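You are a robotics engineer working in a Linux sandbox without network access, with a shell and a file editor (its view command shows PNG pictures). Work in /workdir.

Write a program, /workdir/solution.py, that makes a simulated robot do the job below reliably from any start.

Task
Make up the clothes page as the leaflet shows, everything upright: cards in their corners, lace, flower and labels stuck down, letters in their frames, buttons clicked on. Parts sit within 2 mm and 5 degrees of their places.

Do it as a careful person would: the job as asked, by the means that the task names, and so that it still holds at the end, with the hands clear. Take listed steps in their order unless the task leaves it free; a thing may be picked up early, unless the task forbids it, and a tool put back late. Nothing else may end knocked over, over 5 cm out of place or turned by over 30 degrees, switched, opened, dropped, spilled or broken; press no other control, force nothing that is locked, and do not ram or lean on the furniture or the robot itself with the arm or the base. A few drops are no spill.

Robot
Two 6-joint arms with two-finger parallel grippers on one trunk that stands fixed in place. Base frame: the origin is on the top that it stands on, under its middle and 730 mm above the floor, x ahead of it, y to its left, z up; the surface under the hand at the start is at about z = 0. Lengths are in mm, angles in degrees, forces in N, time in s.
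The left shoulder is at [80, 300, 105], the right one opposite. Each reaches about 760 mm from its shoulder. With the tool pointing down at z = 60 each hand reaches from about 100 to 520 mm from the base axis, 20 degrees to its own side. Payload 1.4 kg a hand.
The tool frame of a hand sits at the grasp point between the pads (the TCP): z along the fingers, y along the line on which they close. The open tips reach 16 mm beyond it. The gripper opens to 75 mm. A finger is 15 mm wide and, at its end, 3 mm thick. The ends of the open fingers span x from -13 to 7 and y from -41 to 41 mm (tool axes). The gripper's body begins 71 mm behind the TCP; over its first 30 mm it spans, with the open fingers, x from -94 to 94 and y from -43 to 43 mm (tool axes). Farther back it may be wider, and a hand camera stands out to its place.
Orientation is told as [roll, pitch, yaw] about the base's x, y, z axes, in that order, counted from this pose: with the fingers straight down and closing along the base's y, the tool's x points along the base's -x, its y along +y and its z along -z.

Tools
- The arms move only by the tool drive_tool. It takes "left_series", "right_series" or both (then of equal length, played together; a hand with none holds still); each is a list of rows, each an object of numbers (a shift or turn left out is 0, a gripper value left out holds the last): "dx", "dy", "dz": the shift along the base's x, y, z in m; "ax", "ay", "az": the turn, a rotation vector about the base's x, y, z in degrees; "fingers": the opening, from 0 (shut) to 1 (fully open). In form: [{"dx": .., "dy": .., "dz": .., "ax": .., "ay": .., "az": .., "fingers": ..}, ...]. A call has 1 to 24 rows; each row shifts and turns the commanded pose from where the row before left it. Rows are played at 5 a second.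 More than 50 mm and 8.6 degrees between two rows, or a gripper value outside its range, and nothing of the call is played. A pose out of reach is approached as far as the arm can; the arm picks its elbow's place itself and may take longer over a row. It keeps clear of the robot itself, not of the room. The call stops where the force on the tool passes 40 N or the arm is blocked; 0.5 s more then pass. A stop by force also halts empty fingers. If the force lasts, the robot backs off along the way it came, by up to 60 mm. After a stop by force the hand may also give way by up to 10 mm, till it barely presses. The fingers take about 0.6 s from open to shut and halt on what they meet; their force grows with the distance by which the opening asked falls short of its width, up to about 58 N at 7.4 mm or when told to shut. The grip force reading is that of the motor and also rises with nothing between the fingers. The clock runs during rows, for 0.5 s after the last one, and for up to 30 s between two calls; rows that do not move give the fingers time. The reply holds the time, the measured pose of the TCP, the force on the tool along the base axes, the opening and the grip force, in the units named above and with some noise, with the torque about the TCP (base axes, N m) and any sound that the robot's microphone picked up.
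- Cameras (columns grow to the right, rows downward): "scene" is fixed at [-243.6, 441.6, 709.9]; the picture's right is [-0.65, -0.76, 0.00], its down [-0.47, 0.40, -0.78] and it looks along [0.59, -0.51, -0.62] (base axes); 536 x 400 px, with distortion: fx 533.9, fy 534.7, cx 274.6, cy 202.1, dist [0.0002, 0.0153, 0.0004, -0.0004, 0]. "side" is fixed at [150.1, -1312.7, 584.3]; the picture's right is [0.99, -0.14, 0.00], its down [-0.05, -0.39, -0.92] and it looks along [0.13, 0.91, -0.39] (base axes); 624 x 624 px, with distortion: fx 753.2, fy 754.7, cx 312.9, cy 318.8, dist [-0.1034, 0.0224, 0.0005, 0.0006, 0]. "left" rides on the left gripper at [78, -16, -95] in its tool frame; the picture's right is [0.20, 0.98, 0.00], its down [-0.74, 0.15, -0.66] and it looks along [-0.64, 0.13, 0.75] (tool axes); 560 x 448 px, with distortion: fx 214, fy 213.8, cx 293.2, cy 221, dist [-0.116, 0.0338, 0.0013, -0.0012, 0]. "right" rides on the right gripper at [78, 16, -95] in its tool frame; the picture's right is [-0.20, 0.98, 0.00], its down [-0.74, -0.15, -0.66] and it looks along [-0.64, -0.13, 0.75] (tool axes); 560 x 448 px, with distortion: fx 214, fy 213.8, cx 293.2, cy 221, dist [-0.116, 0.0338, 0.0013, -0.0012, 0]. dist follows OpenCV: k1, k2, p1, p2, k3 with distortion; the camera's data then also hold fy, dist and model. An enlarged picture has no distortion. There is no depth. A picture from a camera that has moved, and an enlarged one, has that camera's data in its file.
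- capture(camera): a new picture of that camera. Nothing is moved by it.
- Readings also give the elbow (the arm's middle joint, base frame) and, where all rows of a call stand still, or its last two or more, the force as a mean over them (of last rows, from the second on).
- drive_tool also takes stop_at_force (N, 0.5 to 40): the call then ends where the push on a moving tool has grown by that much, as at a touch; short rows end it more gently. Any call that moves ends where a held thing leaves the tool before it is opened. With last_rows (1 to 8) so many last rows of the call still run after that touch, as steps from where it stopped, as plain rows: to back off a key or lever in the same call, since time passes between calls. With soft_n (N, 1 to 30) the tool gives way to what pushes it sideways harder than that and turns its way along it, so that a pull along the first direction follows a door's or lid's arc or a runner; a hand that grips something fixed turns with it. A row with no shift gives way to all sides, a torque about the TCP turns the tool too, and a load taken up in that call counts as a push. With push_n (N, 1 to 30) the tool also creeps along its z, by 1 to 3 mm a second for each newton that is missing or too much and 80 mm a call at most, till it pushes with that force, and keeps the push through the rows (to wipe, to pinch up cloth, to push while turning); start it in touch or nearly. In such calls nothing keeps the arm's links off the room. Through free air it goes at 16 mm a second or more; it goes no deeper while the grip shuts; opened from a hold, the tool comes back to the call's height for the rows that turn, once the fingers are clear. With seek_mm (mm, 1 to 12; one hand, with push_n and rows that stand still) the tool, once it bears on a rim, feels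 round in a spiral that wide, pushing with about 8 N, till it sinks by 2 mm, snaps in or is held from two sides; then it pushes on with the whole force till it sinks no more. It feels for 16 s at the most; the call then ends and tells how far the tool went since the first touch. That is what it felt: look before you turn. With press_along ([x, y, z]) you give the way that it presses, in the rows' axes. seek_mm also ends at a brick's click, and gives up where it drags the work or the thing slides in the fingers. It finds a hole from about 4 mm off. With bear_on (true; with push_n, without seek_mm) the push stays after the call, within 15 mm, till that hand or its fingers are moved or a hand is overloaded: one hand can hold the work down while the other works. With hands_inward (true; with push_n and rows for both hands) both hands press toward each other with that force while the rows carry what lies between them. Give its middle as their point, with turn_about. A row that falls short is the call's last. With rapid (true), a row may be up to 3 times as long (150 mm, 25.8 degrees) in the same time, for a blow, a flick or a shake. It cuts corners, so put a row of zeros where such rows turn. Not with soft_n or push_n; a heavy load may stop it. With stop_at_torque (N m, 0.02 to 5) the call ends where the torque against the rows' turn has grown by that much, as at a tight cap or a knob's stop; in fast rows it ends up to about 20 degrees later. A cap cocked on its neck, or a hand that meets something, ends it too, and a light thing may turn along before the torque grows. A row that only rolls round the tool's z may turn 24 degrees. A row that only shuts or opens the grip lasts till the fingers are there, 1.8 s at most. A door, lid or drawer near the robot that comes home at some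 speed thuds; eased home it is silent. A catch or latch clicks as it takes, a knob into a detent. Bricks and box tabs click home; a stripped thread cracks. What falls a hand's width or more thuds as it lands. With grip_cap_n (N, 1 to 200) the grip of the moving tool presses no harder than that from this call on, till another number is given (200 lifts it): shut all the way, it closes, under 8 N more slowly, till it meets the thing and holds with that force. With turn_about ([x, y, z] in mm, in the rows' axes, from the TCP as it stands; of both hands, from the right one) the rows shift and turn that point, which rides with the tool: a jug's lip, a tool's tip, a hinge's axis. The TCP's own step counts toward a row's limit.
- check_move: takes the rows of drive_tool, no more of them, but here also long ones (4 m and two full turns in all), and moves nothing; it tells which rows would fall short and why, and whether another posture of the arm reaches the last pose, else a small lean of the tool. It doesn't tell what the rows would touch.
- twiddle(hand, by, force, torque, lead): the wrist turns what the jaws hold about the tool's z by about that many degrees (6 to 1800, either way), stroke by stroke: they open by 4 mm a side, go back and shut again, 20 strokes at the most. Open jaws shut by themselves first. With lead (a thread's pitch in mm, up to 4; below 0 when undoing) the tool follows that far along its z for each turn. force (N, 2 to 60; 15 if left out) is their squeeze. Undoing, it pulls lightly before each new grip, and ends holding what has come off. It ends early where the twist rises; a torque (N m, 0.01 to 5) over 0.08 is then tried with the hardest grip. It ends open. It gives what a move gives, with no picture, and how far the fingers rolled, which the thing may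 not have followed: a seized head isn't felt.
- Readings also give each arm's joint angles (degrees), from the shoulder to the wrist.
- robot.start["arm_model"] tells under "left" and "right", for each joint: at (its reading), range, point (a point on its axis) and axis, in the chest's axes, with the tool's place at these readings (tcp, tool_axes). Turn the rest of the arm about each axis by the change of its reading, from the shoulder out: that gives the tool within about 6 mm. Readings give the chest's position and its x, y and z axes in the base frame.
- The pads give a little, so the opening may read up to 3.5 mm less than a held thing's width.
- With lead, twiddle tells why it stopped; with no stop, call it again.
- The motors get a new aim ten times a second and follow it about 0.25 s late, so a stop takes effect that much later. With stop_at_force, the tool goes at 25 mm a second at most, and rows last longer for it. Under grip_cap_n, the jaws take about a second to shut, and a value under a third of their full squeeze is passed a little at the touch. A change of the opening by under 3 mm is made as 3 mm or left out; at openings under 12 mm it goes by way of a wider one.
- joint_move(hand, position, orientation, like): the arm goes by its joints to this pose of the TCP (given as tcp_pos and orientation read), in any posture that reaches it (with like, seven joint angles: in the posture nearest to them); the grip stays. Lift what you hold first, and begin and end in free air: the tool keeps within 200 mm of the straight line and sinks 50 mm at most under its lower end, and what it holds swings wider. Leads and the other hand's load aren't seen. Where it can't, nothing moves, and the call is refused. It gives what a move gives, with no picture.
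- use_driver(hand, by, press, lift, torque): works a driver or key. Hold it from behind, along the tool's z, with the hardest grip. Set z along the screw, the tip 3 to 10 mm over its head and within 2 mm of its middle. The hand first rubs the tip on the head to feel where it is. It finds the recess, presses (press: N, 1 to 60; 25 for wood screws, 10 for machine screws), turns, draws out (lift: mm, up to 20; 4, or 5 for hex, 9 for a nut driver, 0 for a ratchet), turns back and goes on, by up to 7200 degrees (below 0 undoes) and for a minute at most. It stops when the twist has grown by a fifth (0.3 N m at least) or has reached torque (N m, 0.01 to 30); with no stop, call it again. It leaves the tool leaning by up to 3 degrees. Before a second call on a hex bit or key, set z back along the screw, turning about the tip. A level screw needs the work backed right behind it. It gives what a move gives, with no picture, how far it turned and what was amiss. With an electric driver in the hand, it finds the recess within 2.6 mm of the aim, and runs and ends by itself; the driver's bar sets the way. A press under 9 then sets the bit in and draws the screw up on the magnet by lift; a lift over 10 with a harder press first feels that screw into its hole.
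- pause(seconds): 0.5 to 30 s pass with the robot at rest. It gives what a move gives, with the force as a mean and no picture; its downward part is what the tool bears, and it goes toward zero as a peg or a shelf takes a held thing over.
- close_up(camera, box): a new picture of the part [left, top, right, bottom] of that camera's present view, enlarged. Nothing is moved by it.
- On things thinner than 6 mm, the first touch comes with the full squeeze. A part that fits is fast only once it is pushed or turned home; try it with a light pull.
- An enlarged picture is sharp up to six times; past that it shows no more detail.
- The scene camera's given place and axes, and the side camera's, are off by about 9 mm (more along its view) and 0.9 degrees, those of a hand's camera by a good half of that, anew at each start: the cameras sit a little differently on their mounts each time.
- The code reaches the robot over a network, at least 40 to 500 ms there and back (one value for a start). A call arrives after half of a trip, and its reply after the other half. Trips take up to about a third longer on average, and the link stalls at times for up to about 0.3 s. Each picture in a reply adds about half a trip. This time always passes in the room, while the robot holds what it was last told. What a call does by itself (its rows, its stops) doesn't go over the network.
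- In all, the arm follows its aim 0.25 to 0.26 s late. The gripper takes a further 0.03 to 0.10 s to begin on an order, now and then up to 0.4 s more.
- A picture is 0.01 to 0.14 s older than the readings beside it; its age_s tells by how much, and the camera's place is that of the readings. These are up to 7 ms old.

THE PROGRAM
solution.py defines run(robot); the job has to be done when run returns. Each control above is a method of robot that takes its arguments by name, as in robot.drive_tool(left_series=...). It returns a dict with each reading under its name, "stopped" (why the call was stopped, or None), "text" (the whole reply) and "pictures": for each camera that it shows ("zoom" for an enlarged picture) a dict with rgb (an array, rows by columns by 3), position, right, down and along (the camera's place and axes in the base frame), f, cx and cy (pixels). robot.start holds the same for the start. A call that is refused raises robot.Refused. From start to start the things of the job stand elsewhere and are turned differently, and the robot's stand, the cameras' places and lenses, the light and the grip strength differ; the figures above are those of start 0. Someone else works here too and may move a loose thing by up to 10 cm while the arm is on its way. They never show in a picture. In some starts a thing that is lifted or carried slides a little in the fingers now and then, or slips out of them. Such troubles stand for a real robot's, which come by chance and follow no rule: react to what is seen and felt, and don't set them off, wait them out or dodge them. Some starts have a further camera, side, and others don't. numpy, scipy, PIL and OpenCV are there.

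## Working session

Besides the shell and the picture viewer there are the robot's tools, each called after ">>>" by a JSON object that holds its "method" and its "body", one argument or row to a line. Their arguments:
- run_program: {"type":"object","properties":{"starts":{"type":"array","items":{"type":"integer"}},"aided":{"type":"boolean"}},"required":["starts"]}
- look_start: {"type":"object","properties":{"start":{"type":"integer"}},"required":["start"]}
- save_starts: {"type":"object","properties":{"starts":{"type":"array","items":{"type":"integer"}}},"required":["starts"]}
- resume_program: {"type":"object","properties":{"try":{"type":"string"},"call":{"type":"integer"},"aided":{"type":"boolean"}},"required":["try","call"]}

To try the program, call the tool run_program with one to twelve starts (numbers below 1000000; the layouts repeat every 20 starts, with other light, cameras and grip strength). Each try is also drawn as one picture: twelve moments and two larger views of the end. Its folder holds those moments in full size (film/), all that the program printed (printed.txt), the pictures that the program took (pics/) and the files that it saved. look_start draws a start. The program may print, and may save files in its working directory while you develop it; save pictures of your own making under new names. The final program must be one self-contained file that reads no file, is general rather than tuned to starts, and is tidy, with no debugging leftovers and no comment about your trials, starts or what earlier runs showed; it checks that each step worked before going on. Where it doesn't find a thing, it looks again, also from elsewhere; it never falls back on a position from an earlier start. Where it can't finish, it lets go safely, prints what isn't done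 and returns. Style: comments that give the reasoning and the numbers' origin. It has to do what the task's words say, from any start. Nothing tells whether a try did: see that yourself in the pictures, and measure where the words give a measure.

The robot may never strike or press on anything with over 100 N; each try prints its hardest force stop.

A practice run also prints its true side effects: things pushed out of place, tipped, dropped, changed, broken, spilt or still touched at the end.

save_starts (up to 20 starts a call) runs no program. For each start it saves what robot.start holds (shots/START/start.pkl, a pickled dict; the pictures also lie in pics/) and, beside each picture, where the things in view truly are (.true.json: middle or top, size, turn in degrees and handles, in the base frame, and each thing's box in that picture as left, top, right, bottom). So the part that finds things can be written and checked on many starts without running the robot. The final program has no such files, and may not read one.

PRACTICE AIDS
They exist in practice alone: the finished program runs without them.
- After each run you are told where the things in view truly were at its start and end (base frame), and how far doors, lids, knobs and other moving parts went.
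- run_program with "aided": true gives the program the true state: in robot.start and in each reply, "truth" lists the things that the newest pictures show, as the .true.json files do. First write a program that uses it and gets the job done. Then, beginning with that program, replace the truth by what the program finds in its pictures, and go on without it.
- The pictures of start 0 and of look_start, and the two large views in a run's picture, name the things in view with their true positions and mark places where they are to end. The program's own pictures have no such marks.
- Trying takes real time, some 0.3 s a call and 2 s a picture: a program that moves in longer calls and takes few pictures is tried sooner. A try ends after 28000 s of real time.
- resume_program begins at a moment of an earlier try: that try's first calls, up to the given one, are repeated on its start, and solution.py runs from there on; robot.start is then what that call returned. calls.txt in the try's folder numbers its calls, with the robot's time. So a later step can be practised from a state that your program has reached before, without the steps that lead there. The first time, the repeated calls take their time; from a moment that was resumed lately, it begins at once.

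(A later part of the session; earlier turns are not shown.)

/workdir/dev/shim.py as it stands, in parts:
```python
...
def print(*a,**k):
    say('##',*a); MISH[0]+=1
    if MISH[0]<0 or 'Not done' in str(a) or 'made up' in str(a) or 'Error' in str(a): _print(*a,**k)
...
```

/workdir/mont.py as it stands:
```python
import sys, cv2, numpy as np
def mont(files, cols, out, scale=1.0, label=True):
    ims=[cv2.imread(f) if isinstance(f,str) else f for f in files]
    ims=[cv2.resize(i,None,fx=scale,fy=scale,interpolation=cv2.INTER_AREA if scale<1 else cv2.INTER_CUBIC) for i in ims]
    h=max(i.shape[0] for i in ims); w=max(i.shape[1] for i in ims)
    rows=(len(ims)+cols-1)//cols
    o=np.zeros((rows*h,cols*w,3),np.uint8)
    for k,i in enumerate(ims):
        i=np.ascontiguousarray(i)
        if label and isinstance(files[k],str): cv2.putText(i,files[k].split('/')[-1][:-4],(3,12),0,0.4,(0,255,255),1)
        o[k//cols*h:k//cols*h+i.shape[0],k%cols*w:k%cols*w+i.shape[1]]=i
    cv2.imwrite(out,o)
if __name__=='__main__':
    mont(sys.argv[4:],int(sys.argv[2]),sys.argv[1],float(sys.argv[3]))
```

>>> {"method": "run_program", "body": {
  "starts": [200,201,202,203,204,205,206,207]
}}

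```text
start 200: the program ran to its end; ended at 1563 s after 901 calls; force stops 0; side effects: none; picture: runs/033_start200/film.png
truly, at the start (base frame, mm): outfit card middle [453.0, 135.0, 28.0], turned -90.0 degrees; floral card middle [353.0, 260.0, 28.0], turned -90.0 degrees; style card middle [353.0, 135.0, 28.0], turned -90.0 degrees; brands card middle [453.0, 260.0, 28.0], turned -90.0 degrees; lace trim middle [258.0, 240.0, 27.0], turned -90.0 degrees; peach flower middle [258.0, 125.0, 33.0], turned -90.0 degrees; clothing label middle [338.0, -330.0, 28.0], turned -90.0 degrees; clothing label middle [338.0, -415.0, 28.0], turned -90.0 degrees; clothing label middle [338.0, -245.0, 28.0], turned -90.0 degrees; letter tile middle [461.0, -291.0, 24.0], turned 74.0 degrees; letter tile middle [425.0, -382.0, 24.0], turned -59.0 degrees; letter tile middle [327.0, -458.0, 24.0], turned 11.0 degrees; letter tile middle [490.0, -32.0, 24.0], turned -87.0 degrees; letter tile middle [482.0, -505.0, 6.0], turned -175.0 degrees; letter tile middle [466.0, -212.0, 24.0], turned -100.0 degrees; letter tile middle [557.0, -300.0, 9.0], turned 71.0 degrees
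truly, at the end (base frame, mm): outfit card middle [363.0, -13.0, 25.0], turned -90.0 degrees; floral card middle [363.0, -100.0, 25.0], turned -90.0 degrees; style card middle [283.0, -12.0, 25.0], turned -90.0 degrees; brands card middle [283.0, -99.0, 25.0], turned -90.0 degrees; lace trim middle [363.0, -100.0, 29.0], turned -90.0 degrees; peach flower middle [363.0, -82.0, 39.0], turned -90.0 degrees; clothing label middle [300.0, -91.0, 30.0], turned -90.0 degrees; clothing label middle [283.0, -91.0, 30.0], turned -90.0 degrees; clothing label middle [265.0, -91.0, 30.0], turned -90.0 degrees; letter tile middle [417.0, 5.0, 28.0], turned -90.0 degrees; letter tile middle [417.0, -20.0, 28.0], turned -90.0 degrees; letter tile middle [418.0, -45.0, 28.0], turned -90.0 degrees; letter tile middle [417.0, -70.0, 28.0], turned -90.0 degrees; letter tile middle [417.0, -95.0, 28.0], turned -90.0 degrees; letter tile middle [417.0, -120.0, 28.0], turned -90.0 degrees; letter tile middle [417.0, -144.0, 28.0], turned -90.0 degrees
The page is made up.

start 201: the program ran to its end; ended at 1710 s after 875 calls; force stops 0; side effects: none; picture: runs/033_start201/film.png
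truly, at the start (base frame, mm): outfit card middle [453.0, 135.0, 28.0], turned -90.0 degrees; floral card middle [353.0, 260.0, 28.0], turned -90.0 degrees; style card middle [353.0, 135.0, 28.0], turned -90.0 degrees; brands card middle [453.0, 260.0, 28.0], turned -90.0 degrees; lace trim middle [258.0, 240.0, 27.0], turned -90.0 degrees; peach flower middle [258.0, 125.0, 33.0], turned -90.0 degrees; clothing label middle [338.0, -330.0, 28.0], turned -90.0 degrees; clothing label middle [338.0, -415.0, 28.0], turned -90.0 degrees; clothing label middle [338.0, -245.0, 28.0], turned -90.0 degrees; letter tile middle [388.0, -490.0, 6.0], turned -57.0 degrees; letter tile middle [509.0, -431.0, 24.0], turned 76.0 degrees; letter tile middle [480.0, -368.0, 24.0], turned 6.0 degrees; letter tile middle [379.0, -200.0, 24.0], turned -77.0 degrees; letter tile middle [429.0, -423.0, 24.0], turned 19.0 degrees; letter tile middle [484.0, -258.0, 24.0], turned 179.0 degrees; letter tile middle [466.0, -331.0, 24.0], turned 87.0 degrees
truly, at the end (base frame, mm): outfit card middle [364.0, -12.0, 25.0], turned -90.0 degrees; floral card middle [363.0, -99.0, 25.0], turned -90.0 degrees; style card middle [284.0, -13.0, 25.0], turned -90.0 degrees; brands card middle [283.0, -99.0, 25.0], turned -90.0 degrees; lace trim middle [364.0, -99.0, 29.0], turned -90.0 degrees; peach flower middle [364.0, -81.0, 39.0], turned -90.0 degrees; clothing label middle [300.0, -91.0, 30.0], turned -90.0 degrees; clothing label middle [283.0, -91.0, 30.0], turned -90.0 degrees; clothing label middle [266.0, -91.0, 30.0], turned -90.0 degrees; letter tile middle [417.0, 5.0, 28.0], turned -90.0 degrees; letter tile middle [418.0, -20.0, 28.0], turned -90.0 degrees; letter tile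 middle [417.0, -45.0, 28.0], turned -90.0 degrees; letter tile middle [417.0, -70.0, 28.0], turned -90.0 degrees; letter tile middle [418.0, -95.0, 28.0], turned -90.0 degrees; letter tile middle [417.0, -120.0, 28.0], turned -90.0 degrees; letter tile middle [417.0, -145.0, 28.0], turned -90.0 degrees
The page is made up.

start 202: the program ran to its end; ended at 1542 s after 849 calls; force stops 0; side effects: none; picture: runs/033_start202/film.png
truly, at the start (base frame, mm): outfit card middle [453.0, 185.0, 28.0], turned -90.0 degrees; floral card middle [353.0, 310.0, 28.0], turned -90.0 degrees; style card middle [353.0, 185.0, 28.0], turned -90.0 degrees; brands card middle [453.0, 310.0, 28.0], turned -90.0 degrees; lace trim middle [258.0, 290.0, 27.0], turned -90.0 degrees; peach flower middle [258.0, 175.0, 33.0], turned -90.0 degrees; clothing label middle [338.0, -280.0, 28.0], turned -90.0 degrees; clothing label middle [338.0, -365.0, 28.0], turned -90.0 degrees; clothing label middle [338.0, -195.0, 28.0], turned -90.0 degrees; letter tile middle [525.0, -270.0, 9.0], turned -121.0 degrees; letter tile middle [297.0, -425.0, 9.0], turned -102.0 degrees; letter tile middle [480.0, -359.0, 24.0], turned -42.0 degrees; letter tile middle [377.0, -199.0, 24.0], turned -113.0 degrees; letter tile middle [499.0, -398.0, 24.0], turned 13.0 degrees; letter tile middle [494.0, -148.0, 24.0], turned -104.0 degrees; letter tile middle [460.0, -268.0, 24.0], turned 86.0 degrees
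truly, at the end (base frame, mm): outfit card middle [363.0, 38.0, 25.0], turned -90.0 degrees; floral card middle [363.0, -48.0, 25.0], turned -90.0 degrees; style card middle [283.0, 38.0, 25.0], turned -90.0 degrees; brands card middle [283.0, -49.0, 25.0], turned -90.0 degrees; lace trim middle [364.0, -49.0, 29.0], turned -90.0 degrees; peach flower middle [364.0, -31.0, 39.0], turned -90.0 degrees; clothing label middle [300.0, -41.0, 30.0], turned -90.0 degrees; clothing label middle [283.0, -41.0, 30.0], turned -90.0 degrees; clothing label middle [267.0, -40.0, 30.0], turned -90.0 degrees; letter tile middle [418.0, 56.0, 28.0], turned -90.0 degrees; letter tile middle [418.0, 31.0, 28.0], turned -90.0 degrees; letter tile middle [418.0, 5.0, 28.0], turned -90.0 degrees; letter tile middle [417.0, -20.0, 28.0], turned -90.0 degrees; letter tile middle [418.0, -45.0, 28.0], turned -90.0 degrees; letter tile middle [417.0, -70.0, 28.0], turned -90.0 degrees; letter tile middle [417.0, -95.0, 28.0], turned -90.0 degrees
The page is made up.

start 203: the program ran to its end; ended at 1584 s after 845 calls; force stops 0; side effects: none; picture: runs/033_start203/film.png
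truly, at the start (base frame, mm): outfit card middle [453.0, 235.0, 28.0], turned -90.0 degrees; floral card middle [353.0, 360.0, 28.0], turned -90.0 degrees; style card middle [353.0, 235.0, 28.0], turned -90.0 degrees; brands card middle [453.0, 360.0, 28.0], turned -90.0 degrees; lace trim middle [258.0, 340.0, 27.0], turned -90.0 degrees; peach flower middle [258.0, 225.0, 33.0], turned -90.0 degrees; clothing label middle [338.0, -230.0, 28.0], turned -90.0 degrees; clothing label middle [338.0, -315.0, 28.0], turned -90.0 degrees; clothing label middle [338.0, -145.0, 28.0], turned -90.0 degrees; letter tile middle [522.0, -332.0, 9.0], turned -88.0 degrees; letter tile middle [506.0, -261.0, 24.0], turned 63.0 degrees; letter tile middle [328.0, -374.0, 9.0], turned -5.0 degrees; letter tile middle [392.0, -108.0, 24.0], turned -145.0 degrees; letter tile middle [396.0, -225.0, 24.0], turned -41.0 degrees; letter tile middle [465.0, -37.0, 24.0], turned 92.0 degrees; letter tile middle [436.0, -357.0, 24.0], turned 106.0 degrees
truly, at the end (base frame, mm): outfit card middle [363.0, 87.0, 25.0], turned -90.0 degrees; floral card middle [363.0, 2.0, 25.0], turned -90.0 degrees; style card middle [283.0, 88.0, 25.0], turned -90.0 degrees; brands card middle [283.0, 1.0, 25.0], turned -90.0 degrees; lace trim middle [364.0, 2.0, 29.0], turned -90.0 degrees; peach flower middle [364.0, 20.0, 39.0], turned -90.0 degrees; clothing label middle [300.0, 9.0, 30.0], turned -90.0 degrees; clothing label middle [283.0, 9.0, 30.0], turned -90.0 degrees; clothing label middle [266.0, 9.0, 30.0], turned -90.0 degrees; letter tile middle [417.0, 105.0, 28.0], turned -90.0 degrees; letter tile middle [417.0, 81.0, 28.0], turned -90.0 degrees; letter tile middle [417.0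, 56.0, 28.0], turned -90.0 degrees; letter tile middle [418.0, 30.0, 28.0], turned -90.0 degrees; letter tile middle [417.0, 5.0, 28.0], turned -90.0 degrees; letter tile middle [417.0, -20.0, 28.0], turned -90.0 degrees; letter tile middle [417.0, -45.0, 28.0], turned -90.0 degrees
letter L: stopped in row 8 (right hand): the held thing left the tool; the commanded pose is now the measured one
The page is made up.

start 204: the program ran to its end; ended at 1681 s after 934 calls; force stops 0; side effects: none; picture: runs/033_start204/film.png
truly, at the start (base frame, mm): outfit card middle [453.0, 135.0, 28.0], turned -90.0 degrees; floral card middle [353.0, 260.0, 28.0], turned -90.0 degrees; style card middle [353.0, 135.0, 28.0], turned -90.0 degrees; brands card middle [453.0, 260.0, 28.0], turned -90.0 degrees; lace trim middle [258.0, 240.0, 27.0], turned -90.0 degrees; peach flower middle [258.0, 125.0, 33.0], turned -90.0 degrees; clothing label middle [338.0, -330.0, 28.0], turned -90.0 degrees; clothing label middle [338.0, -415.0, 28.0], turned -90.0 degrees; clothing label middle [338.0, -245.0, 28.0], turned -90.0 degrees; letter tile middle [390.0, -440.0, 24.0], turned -88.0 degrees; letter tile middle [493.0, -295.0, 24.0], turned 120.0 degrees; letter tile middle [468.0, -446.0, 24.0], turned 12.0 degrees; letter tile middle [496.0, 25.0, 24.0], turned 121.0 degrees; letter tile middle [442.0, -412.0, 24.0], turned 74.0 degrees; letter tile middle [478.0, -191.0, 24.0], turned -75.0 degrees; letter tile middle [524.0, -368.0, 6.0], turned -90.0 degrees
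truly, at the end (base frame, mm): outfit card middle [363.0, -12.0, 25.0], turned -90.0 degrees; floral card middle [363.0, -99.0, 25.0], turned -90.0 degrees; style card middle [283.0, -12.0, 25.0], turned -90.0 degrees; brands card middle [283.0, -99.0, 25.0], turned -90.0 degrees; lace trim middle [363.0, -99.0, 29.0], turned -90.0 degrees; peach flower middle [363.0, -80.0, 39.0], turned -90.0 degrees; clothing label middle [300.0, -91.0, 30.0], turned -90.0 degrees; clothing label middle [282.0, -91.0, 30.0], turned -90.0 degrees; clothing label middle [266.0, -91.0, 30.0], turned -90.0 degrees; letter tile middle [417.0, 5.0, 28.0], turned -90.0 degrees; letter tile middle [417.0, -20.0, 28.0], turned -90.0 degrees; letter tile middle [417.0, -45.0, 28.0], turned -90.0 degrees; letter tile middle [417.0, -70.0, 28.0], turned -90.0 degrees; letter tile middle [417.0, -95.0, 28.0], turned -90.0 degrees; letter tile middle [418.0, -119.0, 28.0], turned -90.0 degrees; letter tile middle [417.0, -145.0, 28.0], turned -90.0 degrees
brands card: stopped in row 10 (left hand): the held thing left the tool; the commanded pose is now the measured one
letter O: it is not where it was seen
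letter E: it does not go in
button 1: stopped in row 15 (right hand): the held thing left the tool; the commanded pose is now the measured one
button 4: the fingers closed to 0.0 mm on its 16.0 mm
The page is made up.

start 205: the program ran to its end; ended at 1464 s after 837 calls; force stops 0; side effects: none; picture: runs/033_start205/film.png
truly, at the start (base frame, mm): outfit card middle [453.0, 185.0, 28.0], turned -90.0 degrees; floral card middle [353.0, 310.0, 28.0], turned -90.0 degrees; style card middle [353.0, 185.0, 28.0], turned -90.0 degrees; brands card middle [453.0, 310.0, 28.0], turned -90.0 degrees; lace trim middle [258.0, 290.0, 27.0], turned -90.0 degrees; peach flower middle [258.0, 175.0, 33.0], turned -90.0 degrees; clothing label middle [338.0, -280.0, 28.0], turned -90.0 degrees; clothing label middle [338.0, -365.0, 28.0], turned -90.0 degrees; clothing label middle [338.0, -195.0, 28.0], turned -90.0 degrees; letter tile middle [505.0, -250.0, 24.0], turned 127.0 degrees; letter tile middle [488.0, -343.0, 24.0], turned -94.0 degrees; letter tile middle [411.0, -388.0, 24.0], turned 109.0 degrees; letter tile middle [369.0, -198.0, 24.0], turned -146.0 degrees; letter tile middle [437.0, -266.0, 24.0], turned -100.0 degrees; letter tile middle [408.0, -197.0, 24.0], turned -106.0 degrees; letter tile middle [451.0, -403.0, 24.0], turned -150.0 degrees
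truly, at the end (base frame, mm): outfit card middle [364.0, 38.0, 25.0], turned -90.0 degrees; floral card middle [363.0, -48.0, 25.0], turned -90.0 degrees; style card middle [283.0, 38.0, 25.0], turned -90.0 degrees; brands card middle [283.0, -48.0, 25.0], turned -90.0 degrees; lace trim middle [363.0, -48.0, 29.0], turned -90.0 degrees; peach flower middle [363.0, -30.0, 39.0], turned -90.0 degrees; clothing label middle [300.0, -39.0, 30.0], turned -90.0 degrees; clothing label middle [283.0, -39.0, 30.0], turned -91.0 degrees; clothing label middle [266.0, -40.0, 30.0], turned -91.0 degrees; letter tile middle [418.0, 56.0, 28.0], turned -90.0 degrees; letter tile middle [418.0, 30.0, 28.0], turned -90.0 degrees; letter tile middle [417.0, 5.0, 28.0], turned -90.0 degrees; letter tile middle [418.0, -20.0, 28.0], turned -90.0 degrees; letter tile middle [418.0, -45.0, 28.0], turned -90.0 degrees; letter tile middle [417.0, -69.0, 28.0], turned -90.0 degrees; letter tile middle [417.0, -95.0, 28.0], turned -90.0 degrees
letter L: stopped in row 6 (right hand): the held thing left the tool; the commanded pose is now the measured one
The page is made up.

start 206: the program ran to its end; ended at 1700 s after 841 calls; force stops 0; side effects: none; picture: runs/033_start206/film.png
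truly, at the start (base frame, mm): outfit card middle [453.0, 135.0, 28.0], turned -90.0 degrees; floral card middle [353.0, 260.0, 28.0], turned -90.0 degrees; style card middle [353.0, 135.0, 28.0], turned -90.0 degrees; brands card middle [453.0, 260.0, 28.0], turned -90.0 degrees; lace trim middle [258.0, 240.0, 27.0], turned -90.0 degrees; peach flower middle [258.0, 125.0, 33.0], turned -90.0 degrees; clothing label middle [338.0, -330.0, 28.0], turned -90.0 degrees; clothing label middle [338.0, -415.0, 28.0], turned -90.0 degrees; clothing label middle [338.0, -245.0, 28.0], turned -90.0 degrees; letter tile middle [451.0, -526.0, 6.0], turned -159.0 degrees; letter tile middle [429.0, -396.0, 24.0], turned 146.0 degrees; letter tile middle [484.0, -473.0, 10.0], turned 119.0 degrees; letter tile middle [484.0, 48.0, 24.0], turned -136.0 degrees; letter tile middle [478.0, -381.0, 24.0], turned 32.0 degrees; letter tile middle [494.0, -189.0, 24.0], turned 109.0 degrees; letter tile middle [402.0, -350.0, 24.0], turned -18.0 degrees
truly, at the end (base frame, mm): outfit card middle [364.0, -12.0, 25.0], turned -90.0 degrees; floral card middle [364.0, -99.0, 25.0], turned -90.0 degrees; style card middle [283.0, -12.0, 25.0], turned -90.0 degrees; brands card middle [283.0, -98.0, 25.0], turned -90.0 degrees; lace trim middle [364.0, -99.0, 29.0], turned -90.0 degrees; peach flower middle [363.0, -81.0, 39.0], turned -90.0 degrees; clothing label middle [300.0, -91.0, 30.0], turned -90.0 degrees; clothing label middle [283.0, -91.0, 30.0], turned -90.0 degrees; clothing label middle [266.0, -91.0, 30.0], turned -90.0 degrees; letter tile middle [418.0, 5.0, 28.0], turned -90.0 degrees; letter tile middle [417.0, -20.0, 28.0], turned -90.0 degrees; letter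 tile middle [417.0, -45.0, 28.0], turned -90.0 degrees; letter tile middle [418.0, -70.0, 28.0], turned -90.0 degrees; letter tile middle [417.0, -94.0, 28.0], turned -90.0 degrees; letter tile middle [417.0, -120.0, 28.0], turned -90.0 degrees; letter tile middle [417.0, -144.0, 28.0], turned -90.0 degrees
button 4: it does not go in
The page is made up.

start 207: the program ran to its end; ended at 2007 s after 889 calls; force stops 0; side effects: none; picture: runs/033_start207/film.png
truly, at the start (base frame, mm): outfit card middle [453.0, 135.0, 28.0], turned -90.0 degrees; floral card middle [353.0, 260.0, 28.0], turned -90.0 degrees; style card middle [353.0, 135.0, 28.0], turned -90.0 degrees; brands card middle [453.0, 260.0, 28.0], turned -90.0 degrees; lace trim middle [258.0, 240.0, 27.0], turned -90.0 degrees; peach flower middle [258.0, 125.0, 33.0], turned -90.0 degrees; clothing label middle [338.0, -330.0, 28.0], turned -90.0 degrees; clothing label middle [338.0, -415.0, 28.0], turned -90.0 degrees; clothing label middle [338.0, -245.0, 28.0], turned -90.0 degrees; letter tile middle [478.0, -438.0, 24.0], turned 111.0 degrees; letter tile middle [433.0, -477.0, 6.0], turned -65.0 degrees; letter tile middle [472.0, -360.0, 24.0], turned -33.0 degrees; letter tile middle [494.0, -124.0, 24.0], turned 22.0 degrees; letter tile middle [524.0, -394.0, 9.0], turned -47.0 degrees; letter tile middle [463.0, -50.0, 24.0], turned -77.0 degrees; letter tile middle [496.0, -313.0, 24.0], turned 76.0 degrees
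truly, at the end (base frame, mm): outfit card middle [363.0, -13.0, 25.0], turned -90.0 degrees; floral card middle [364.0, -100.0, 25.0], turned -90.0 degrees; style card middle [283.0, -13.0, 25.0], turned -90.0 degrees; brands card middle [283.0, -99.0, 25.0], turned -90.0 degrees; lace trim middle [363.0, -99.0, 29.0], turned -90.0 degrees; peach flower middle [363.0, -81.0, 39.0], turned -90.0 degrees; clothing label middle [299.0, -92.0, 30.0], turned -90.0 degrees; clothing label middle [282.0, -92.0, 30.0], turned -90.0 degrees; clothing label middle [266.0, -92.0, 30.0], turned -90.0 degrees; letter tile middle [417.0, 5.0, 28.0], turned -90.0 degrees; letter tile middle [417.0, -20.0, 28.0], turned -90.0 degrees; letter tile middle [417.0, -46.0, 28.0], turned -90.0 degrees; letter tile middle [418.0, -70.0, 28.0], turned -90.0 degrees; letter tile middle [417.0, -95.0, 28.0], turned -90.0 degrees; letter tile middle [417.0, -121.0, 28.0], turned -90.0 degrees; letter tile middle [417.0, -145.0, 28.0], turned -90.0 degrees
The page is made up.
```

```bash
cd /workdir; ls runs/033_start200; ls runs/033_start200/pics | tail -6; ls runs/033_start200/film | tail -4; tail -14 runs/033_start200/calls.txt | cut -c1-150; grep -c -i -E "click|snap" runs/033_*/calls.txt
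```

```text
calls.txt
film
film.png
pics
printed.txt
solution.py
960_zoom.json
960_zoom.png
962_zoom.json
962_zoom.png
964_zoom.json
964_zoom.png
08_893s.png
09_1103s.png
10_1294s.png
11_1563s.png
888 1541.3 s drive_tool
889 1543.0 s drive_tool
890 1547.3 s drive_tool
891 1547.3 s capture
892 1547.7 s close_up
893 1551.5 s drive_tool
894 1551.6 s close_up
895 1554.1 s drive_tool
896 1554.2 s close_up
897 1556.7 s drive_tool
898 1556.7 s close_up
899 1559.0 s drive_tool
900 1559.1 s close_up
901 1563.0 s drive_tool
runs/033_start200/calls.txt:0
runs/033_start201/calls.txt:0
runs/033_start202/calls.txt:0
runs/033_start203/calls.txt:0
runs/033_start204/calls.txt:0
runs/033_start205/calls.txt:0
runs/033_start206/calls.txt:0
runs/033_start207/calls.txt:0
```

View /workdir/runs/033_start204/film.png

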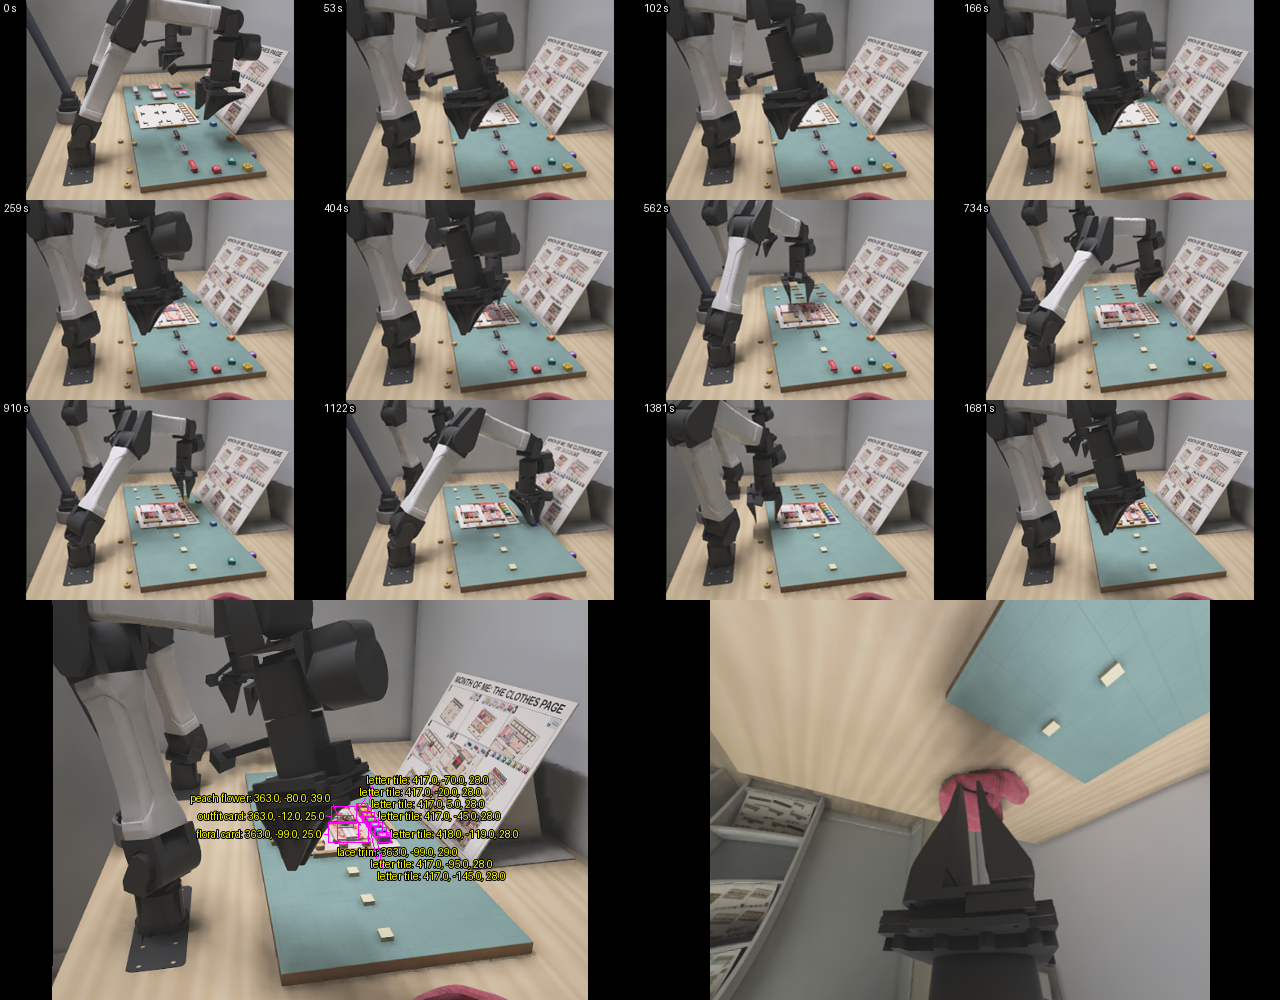

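```bash
cd /workdir && md5sum solution.py keep/final_033.py && for k in 200 201 202 203 204 205 206 207; do echo "== $k"; ls runs/033_start$k/pics | grep -v json | tail -8 | tr '\n' ' '; echo; tail -3 runs/033_start$k/printed.txt; done
```

```text
119a2dcf98b3d4d96ba1072cc70238aa  solution.py
119a2dcf98b3d4d96ba1072cc70238aa  keep/final_033.py
== 200
943_zoom.png 947_zoom.png 955_right.png 956_zoom.png 958_zoom.png 960_zoom.png 962_zoom.png 964_zoom.png 
The page is made up.
== 201
917_zoom.png 921_zoom.png 929_right.png 930_zoom.png 933_zoom.png 935_zoom.png 937_zoom.png 939_zoom.png 
The page is made up.
== 202
889_zoom.png 893_zoom.png 900_right.png 901_zoom.png 903_zoom.png 906_zoom.png 909_zoom.png 911_zoom.png 
The page is made up.
== 203
884_zoom.png 888_zoom.png 895_right.png 896_zoom.png 899_zoom.png 904_zoom.png 906_zoom.png 908_zoom.png 
letter L: stopped in row 8 (right hand): the held thing left the tool; the commanded pose is now the measured one
The page is made up.
== 204
978_zoom.png 982_zoom.png 990_right.png 991_zoom.png 993_zoom.png 995_zoom.png 997_zoom.png 999_zoom.png 
button 1: stopped in row 15 (right hand): the held thing left the tool; the commanded pose is now the measured one
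button 4: the fingers closed to 0.0 mm on its 16.0 mm
The page is made up.
== 205
877_zoom.png 881_zoom.png 887_right.png 888_zoom.png 890_zoom.png 892_zoom.png 895_zoom.png 898_zoom.png 
letter L: stopped in row 6 (right hand): the held thing left the tool; the commanded pose is now the measured one
The page is made up.
== 206
881_zoom.png 885_zoom.png 893_right.png 894_zoom.png 896_zoom.png 898_zoom.png 900_zoom.png 903_zoom.png 
button 4: it does not go in
The page is made up.
== 207
945_right.png 946_zoom.png 948_right.png 949_zoom.png 951_right.png 952_zoom.png 954_right.png 955_zoom.png 
The page is made up.
```

```bash
cd /workdir && cat dev/mont.py; grep -n "def " solution.py | sed -n 1,200p
```

```text
43:def unit(vectors):
47:def rot(*vector):
52:def turn_of(matrix):
57:def pose(place=(0, 0, 0), axes=None):
65:def inverse(frame):
69:def apply(frame, points):
74:def moved(frame, step):
80:def raised(frame, height):
84:def gap(frame, goal):
89:def cross_matrix(v):
94:def firmness(doubts, axes=np.eye(3)):
100:def linearised(residuals, frame, scale, probe=0.01):
109:def robust_fit(residuals, start, stiffness, scale, rounds=6, first=None, probe=0.01):
121:def apart(one, other):
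145:def bar(middle, half):
196:def circle(count):
201:def letter_marks(letter):
222:    def __init__(self, size, rounding=0.0, is_round=False):
237:    def edges(self, eye):
258:    def __init__(self, name, kind, place, colour, base=None):
278:    def unlettered(self):
284:    def target(self):
292:    def corners(self, frame=None):
295:    def edges(self, eye):
309:def kit():
337:def read_pose(reply, side):
343:def camera_pose(picture):
348:def blur(image, sigma):
352:def disc(radius):
356:def sheet(low, high, pitch, height=0.0):
365:    def __init__(self, picture, camera):
379:    def project(self, points, camera=None):
393:    def rays(self, pixels):
399:    def on_level(self, pixels, height):
405:    def at(image, pixels):
411:    def colours(self, pixels):
417:    def sample(self, points):
420:    def softened(self, grain, spot):
426:    def reaches(self, points):
431:    def facing(self, frame):
440:def find_dots(view, reach):
461:def fit_dots(view, pixels):
474:    def residuals(camera):
487:def find_page(view):
503:        def residuals(camera):
523:def fit_grid(view):
549:        def residuals(camera):
567:def tint_of(colours):
572:def tint_gap(colours, tint):
579:def likeness(colours, tint):
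584:def contrasts(colours):
589:def search_shape(view, part, frames, reach):
635:def measure_edges(view, frame, edges, signed, reach):
659:def fit_shape(view, part, frame, stiffness, anchor=None, reaches=(1.5, 0.9, 0.6)):
677:        def residuals(trial):
684:def learn_print(view, part):
701:def read_letter(view, part, frame):
748:    def __init__(self, start, side):
772:    def chain(self, angles):
783:    def jacobian(place, points, directions):
790:    def told(self, angles):
795:    def camera(self, angles):
811:    def stand(self):
815:    def hand(self, angles):
823:    def scatter(self, slopes):
828:    def learn(self, angles, camera):
845:    def solve(forward, goal, angles):
857:    def postures(self, hands):
873:    def shoulder_room(self, angles):
882:    def spare(self, hands):
900:def finger(opening, heights):
908:def jaws(opening):
924:def cells(points):
928:def under(heights, points):
934:def headroom(heights, frames, points):
941:def grown(heights, margin):
949:    def __init__(self, parts):
961:    def add(self, corners, height):
967:    def note(self, view):
984:    def heights(self, without=None):
1007:def is_bare(colours):
1013:def opened(mask, radius):
1018:def candidates(view, room, spot):
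1030:    def free():
1075:def colour_gap(part, colours):
1081:def face_points(part, share):
1087:def foot_of(part, frame):
1092:def lies(part, leaning):
1108:def recognise(view, room, part, point, reach, on_stand):
1150:def rim_points(view, part, frame, inset):
1156:def shows_whole(view, part):
1160:def runs_on(view, part, frame):
1168:def has_colour_of(view, room, part, frame):
1191:def loosely(part, height, tilt):
1197:def slid(view, frame, rise):
1203:def set_down(view, part, frame, on_stand):
1213:def track(view, part, frame, stiffness, turns=(), reach=0):
1233:def seated(part):
1238:def check_place(view, part):
1252:def find_top(view, part):
1277:def face_grid(part):
1285:def smoothed(image, mask, sigma):
1291:def learn_face(view, part, frame):
1297:def spot_print(view, part, middle, reach):
1324:def align_print(view, part, frame, grain, ties, rounds=8):
1332:    def pattern(face):
1337:    def residuals(trial):
1343:def fit_print(view, part, frame):
1348:    def aligned(trial, grain):
1366:def at_rest(view, part, frame):
1376:def read_print(view, part, frames):
1378:    def trials():
1397:def read_petals(view, room, part, frames):
1413:def find_fallen(view, room, part, point, reach):
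1434:def hide_gripper(view, fingertips, opening):
1446:def measure_fingertips(view, fingertips, opening):
1464:def page_white(view):
1499:def attempt(subject):
1507:def pointing(place, yaw, tilt=0.0, lean=0.0):
1514:def touching(hand, spot):
1523:    def __init__(self, robot, side, room):
1538:    def call(self, control, **arguments):
1547:    def read(self, reply):
1555:    def reset_aim(self):
1559:    def frame(self):
1562:    def foot(self):
1566:    def drive(self, path, opening=None, **options):
1588:    def travel(self, goal, opening=None):
1610:    def settle(self, goal):
1624:    def settle_within(self, goal, across, up):
1636:    def lift(self, height):
1644:    def lower(self, depth):
1650:    def descent(self):
1655:    def press(self, resting, force):
1660:    def touch(self, goal):
1666:    def dab(self, goal, force):
1675:    def drag(self, start, shift):
1686:    def shut(self, force):
1690:    def open(self, opening, steady=False):
1695:    def look(self, box=None, part=None):
1721:    def box(self, spot, radius):
1731:    def vantage(self, spot, height, yaws, slant=0.35):
1746:    def calibrate(self):
1771:    def park(self):
1795:def flat_grasps(kind, tilt, offsets):
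1809:def grasps(kind):
1834:def fingertip_poses():
1843:    def __init__(self, room, hands, part):
1849:    def ease(self, frame, skew=STRAIGHT, final=False):
1872:    def best_of(self, choices, final=False):
1882:    def takings(self, skews):
1890:    def rests(self):
1913:    def set_downs(self, rest):
1923:        def target(index):
1930:    def next_move(self, aside=False):
1962:    def touches(self, steps=(0 * UP,)):
1977:    def next_drag(self):
1982:        def bother(shift):
2017:    def __init__(self, part, move):
2022:    def carry_out(self):
2035:    def take(self):
2067:    def holds(self):
2070:    def watch(self, box=JAWS_BOX, aloft=True):
2092:    def put(self):
2111:    def line_up(self, place):
2130:    def hover(self, place):
2142:    def seat(self, place, height):
2167:    def let_go(self, slack, steady=False):
2172:    def lay(self, goal, level, slack):
2182:    def get_clear(self):
2213:    def __init__(self, robot):
2218:    def use(self, hand):
2225:    def get_ready(self):
2241:    def go_look(self, spot, height, yaws, slant=0.35):
2251:    def scan(self, hand, spot, afresh=False):
2266:    def identify(self, hand, part, point, reach):
2293:    def inspect(self, part):
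2312:    def locate(self, part):
2330:    def in_place(part):
2342:    def move(self, part, aside=False):
2357:    def make_room(self, part):
2368:    def lies_within(part, allowed):
2372:    def press_down(self, part):
2381:    def place(self, part):
2392:    def advance(self, part, allowed):
2412:    def make_up(self):
2419:    def look_over(self):
2431:def run(robot):cat: dev/mont.py: No such file or directory
```

```bash
cd /workdir && find . -name "mont.py" | head; cat $(find . -name mont.py | head -1); sed -n 2325,2442p solution.py
```

```text
./mont.py
import sys, cv2, numpy as np
def mont(files, cols, out, scale=1.0, label=True):
    ims=[cv2.imread(f) if isinstance(f,str) else f for f in files]
    ims=[cv2.resize(i,None,fx=scale,fy=scale,interpolation=cv2.INTER_AREA if scale<1 else cv2.INTER_CUBIC) for i in ims]
    h=max(i.shape[0] for i in ims); w=max(i.shape[1] for i in ims)
    rows=(len(ims)+cols-1)//cols
    o=np.zeros((rows*h,cols*w,3),np.uint8)
    for k,i in enumerate(ims):
        i=np.ascontiguousarray(i)
        if label and isinstance(files[k],str): cv2.putText(i,files[k].split('/')[-1][:-4],(3,12),0,0.4,(0,255,255),1)
        o[k//cols*h:k//cols*h+i.shape[0],k%cols*w:k%cols*w+i.shape[1]]=i
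    cv2.imwrite(out,o)
if __name__=='__main__':
    mont(sys.argv[4:],int(sys.argv[2]),sys.argv[1],float(sys.argv[3]))
                self.scan(self.go_look(spot, 190, (0,) if afresh else (-60, 60)), spot, afresh)
                if part.pose is not None:
                    self.inspect(part)

    @staticmethod
    def in_place(part):
        """Whether a part, as last seen, is fast and within the task's 2 mm and 5 degrees."""
        if part.pose is None or not (part.fast and part.top_known):
            return False
        miss = gap(part.place, part.pose)
        if part.kind == "button":
            return norm(miss[:3]) < 2 and part.pose[2, 2] > np.cos(5 * DEGREE)
        if part.base:
            return norm(miss[:3]) < 2 and norm(miss[3:]) < 5
        # Corners and frames leave 0.8 mm of play; what is clearly further out sits on their rim.
        return (abs(part.corners() - part.corners(part.place)) < (1.4, 1.4, 2)).all()

    def move(self, part, aside=False):
        """Makes the part's next move. Gives False if there is none."""
        planner = Planner(self.room, self.hands, part)
        move = planner.next_move(aside or not part.top_known)
        drag = planner.next_drag() if part.tumbles else None
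        if drag:
            hand, start, shift = drag
            part.drags.append(unit(shift))
            self.use(hand).drag(start, shift)
            part.pose = moved(part.pose, shift)
        elif move:
            self.use(move.hand)
            Handling(part, move).carry_out()
        return bool(drag or move)

    def make_room(self, part):
        """Moves a tile or button that lies close to the part, or to its place, out of the way."""
        for other in self.parts:
            near = min(apart(other.pose, part.pose), apart(other.pose, part.place)) < norm(part.size) / 2 + 25
            if near and other.tumbles and not other.done and other is not part:
                self.locate(other)
                if other.pose is not None and self.move(other, aside=True):
                    return True
        return False

    @staticmethod
    def lies_within(part, allowed):
        miss = gap(part.target(), part.pose)
        return norm(miss[:3]) < allowed and norm(miss[3:]) < 2 * allowed

    def press_down(self, part):
        """Makes the glue under a part take."""
        cost, hand, goal = Planner(self.room, self.hands, part).touches()
        if not np.isfinite(cost):
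            raise Mishap("no hand can get at its top")
        part.stuck = True
        self.use(hand).dab(goal, GLUE_PRESS)
        part.fast = True

    def place(self, part):
        """Looks and moves by turns until the part is seen in its place."""
        for allowed in np.linspace(1.1, 1.8, 9):
            with attempt(part.name):
                self.locate(part)
                part.done = self.in_place(part)
                if part.done:
                    part.pose = seated(part)
                if part.done or part.pose is None or not self.advance(part, allowed):
                    return

    def advance(self, part, allowed):
        """Takes the next step with a part that was just seen. Gives False if there is none.
        A glued part is pressed down if it lies within `allowed`; pressing may add a millimetre."""
        part.stuck &= apart(part.pose, part.place) < (40 if part.base or part.fast else 2.5)
        part.fast &= part.stuck or part.kind in ("card", "tile")
        if part.base and not part.fast:
            # One that has touched down may stick already, as may the heavy flower once it drops.
            # It could take its card along, so it is laid anew only if it is nearly out of the 2 mm.
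            if self.lies_within(part, max(allowed, 1.5 * (part.kind == "flower"), 1.8 * part.stuck)):
                self.press_down(part)
                return True
            part.stuck = False
        # After this many failed moves, something unseen is in the way.
        if part.stuck or len(part.failed_grasps) > 7:
            return False
        if self.move(part) or self.make_room(part):
            return True
        part.setbacks += 1      # its pose may have been misjudged, so it is looked at from other sides
        return part.setbacks % 3 > 0

    def make_up(self):
        """Works through the steps in their order; what fails gets another turn at its step's end."""
        for _, parts in itertools.groupby(self.parts, lambda part: part.kind):
            for part in list(parts) * 2:
                if not part.done and (part.base is None or part.base.done):
                    self.place(part)

    def look_over(self):
        """Strikes off whatever no longer shows in its place."""
        for x, y in SIGNS * 45:
            with attempt("looking the page over"):
                hand = self.go_look(np.array([x, y, 0.0]), 160, ALL_SIDES)
                view = hand.look(hand.box((x, y, 0), 70))
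                for part in self.parts:
                    if part.done and (part.place[0, 3] > 0, part.place[1, 3] > 0) == (x > 0, y > 0):
                        view.relief = self.room.heights(without=part)
                        part.done = check_place(view, part) is not None


def run(robot):
    job = Job(robot)
    with attempt("Gave up"):
        job.get_ready()
        job.make_up()
        job.look_over()
        job.make_up()
    for hand in job.hands:
        with attempt("parking"):
            hand.park()
    undone = [part.name for part in job.parts if not part.done]
    print("Not done: " + ", ".join(undone) if undone else "The page is made up.")
```

```bash
cd /workdir && python3 - <<'E'
import glob,cv2
from mont import mont
fs=[]
for k in (200,201,202,203):
    z=sorted(glob.glob(f'runs/033_start{k}/pics/*_zoom.png'),key=lambda s:int(s.split('/')[-1].split('_')[0]))[-4:]
    fs+=z
print([cv2.imread(f).shape for f in fs[:4]])
mont(fs,4,'v/a.png',0.7)
E
```

```text
[(445, 560, 3), (445, 560, 3), (445, 560, 3), (445, 560, 3)]
```

View /workdir/v/a.png

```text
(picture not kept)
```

```bash
cd /workdir && python3 - <<'E'
import glob,cv2
from mont import mont
fs=[]
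for k in (204,205,206,207):
    z=sorted(glob.glob(f'runs/033_start{k}/pics/*_zoom.png'),key=lambda s:int(s.split('/')[-1].split('_')[0]))
    print(k,[s.split('/')[-1][:3] for s in z[-12:]])
    fs+=z[-4:]
mont(fs,4,'v/a.png',0.6)
E
tail -25 runs/033_start207/calls.txt | cut -c1-150
```

```text
204 ['962', '966', '969', '971', '973', '978', '982', '991', '993', '995', '997', '999']
205 ['863', '866', '869', '873', '875', '877', '881', '888', '890', '892', '895', '898']
206 ['865', '869', '872', '875', '877', '881', '885', '894', '896', '898', '900', '903']
207 ['915', '919', '929', '931', '933', '935', '937', '941', '946', '949', '952', '955']
865 1960.0 s close_up
866 1963.4 s drive_tool
867 1963.9 s close_up
868 1967.3 s drive_tool
869 1967.9 s close_up
870 1970.7 s drive_tool
871 1971.2 s close_up
872 1977.6 s drive_tool
873 1978.8 s drive_tool
874 1979.3 s capture
875 1980.2 s close_up
876 1986.6 s drive_tool
877 1987.8 s drive_tool
878 1988.4 s capture
879 1989.4 s close_up
880 1992.0 s drive_tool
881 1992.6 s capture
882 1993.7 s close_up
883 1996.3 s drive_tool
884 1996.8 s capture
885 1997.7 s close_up
886 2000.4 s drive_tool
887 2000.8 s capture
888 2001.8 s close_up
889 2006.3 s drive_tool
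```

View /workdir/v/a.png

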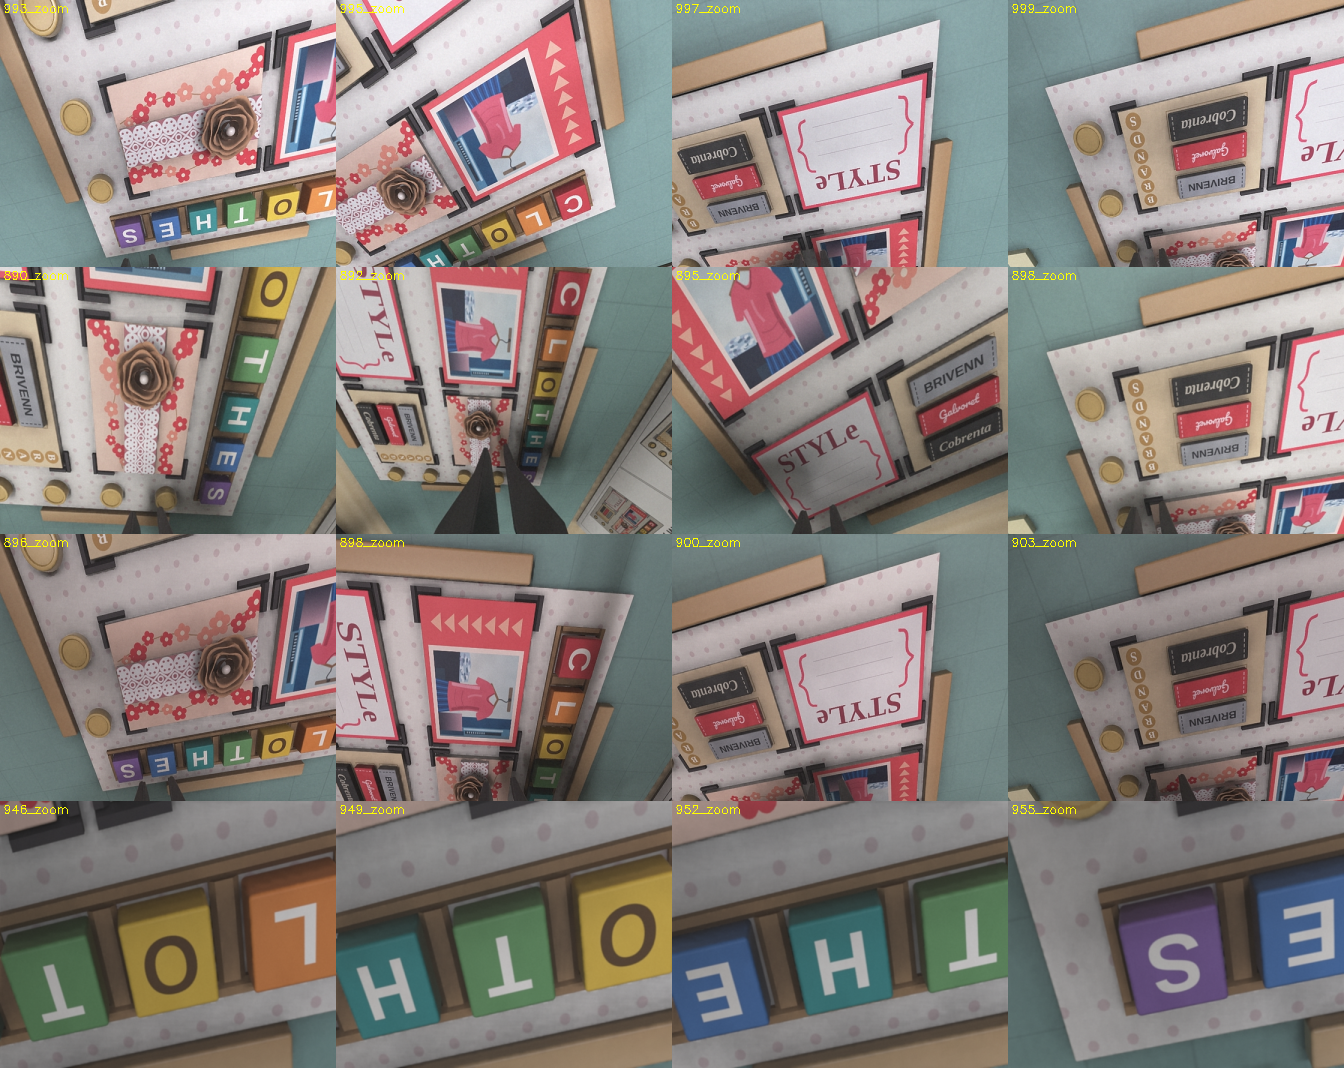

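```bash
cd /workdir && python3 - <<'E'
from mont import mont
fs=[f'runs/033_start207/pics/{n}_zoom.png' for n in (929,931,933,935,937,941)]
mont(fs,3,'v/a.png',0.7)
E
```

```text
(no output)
```

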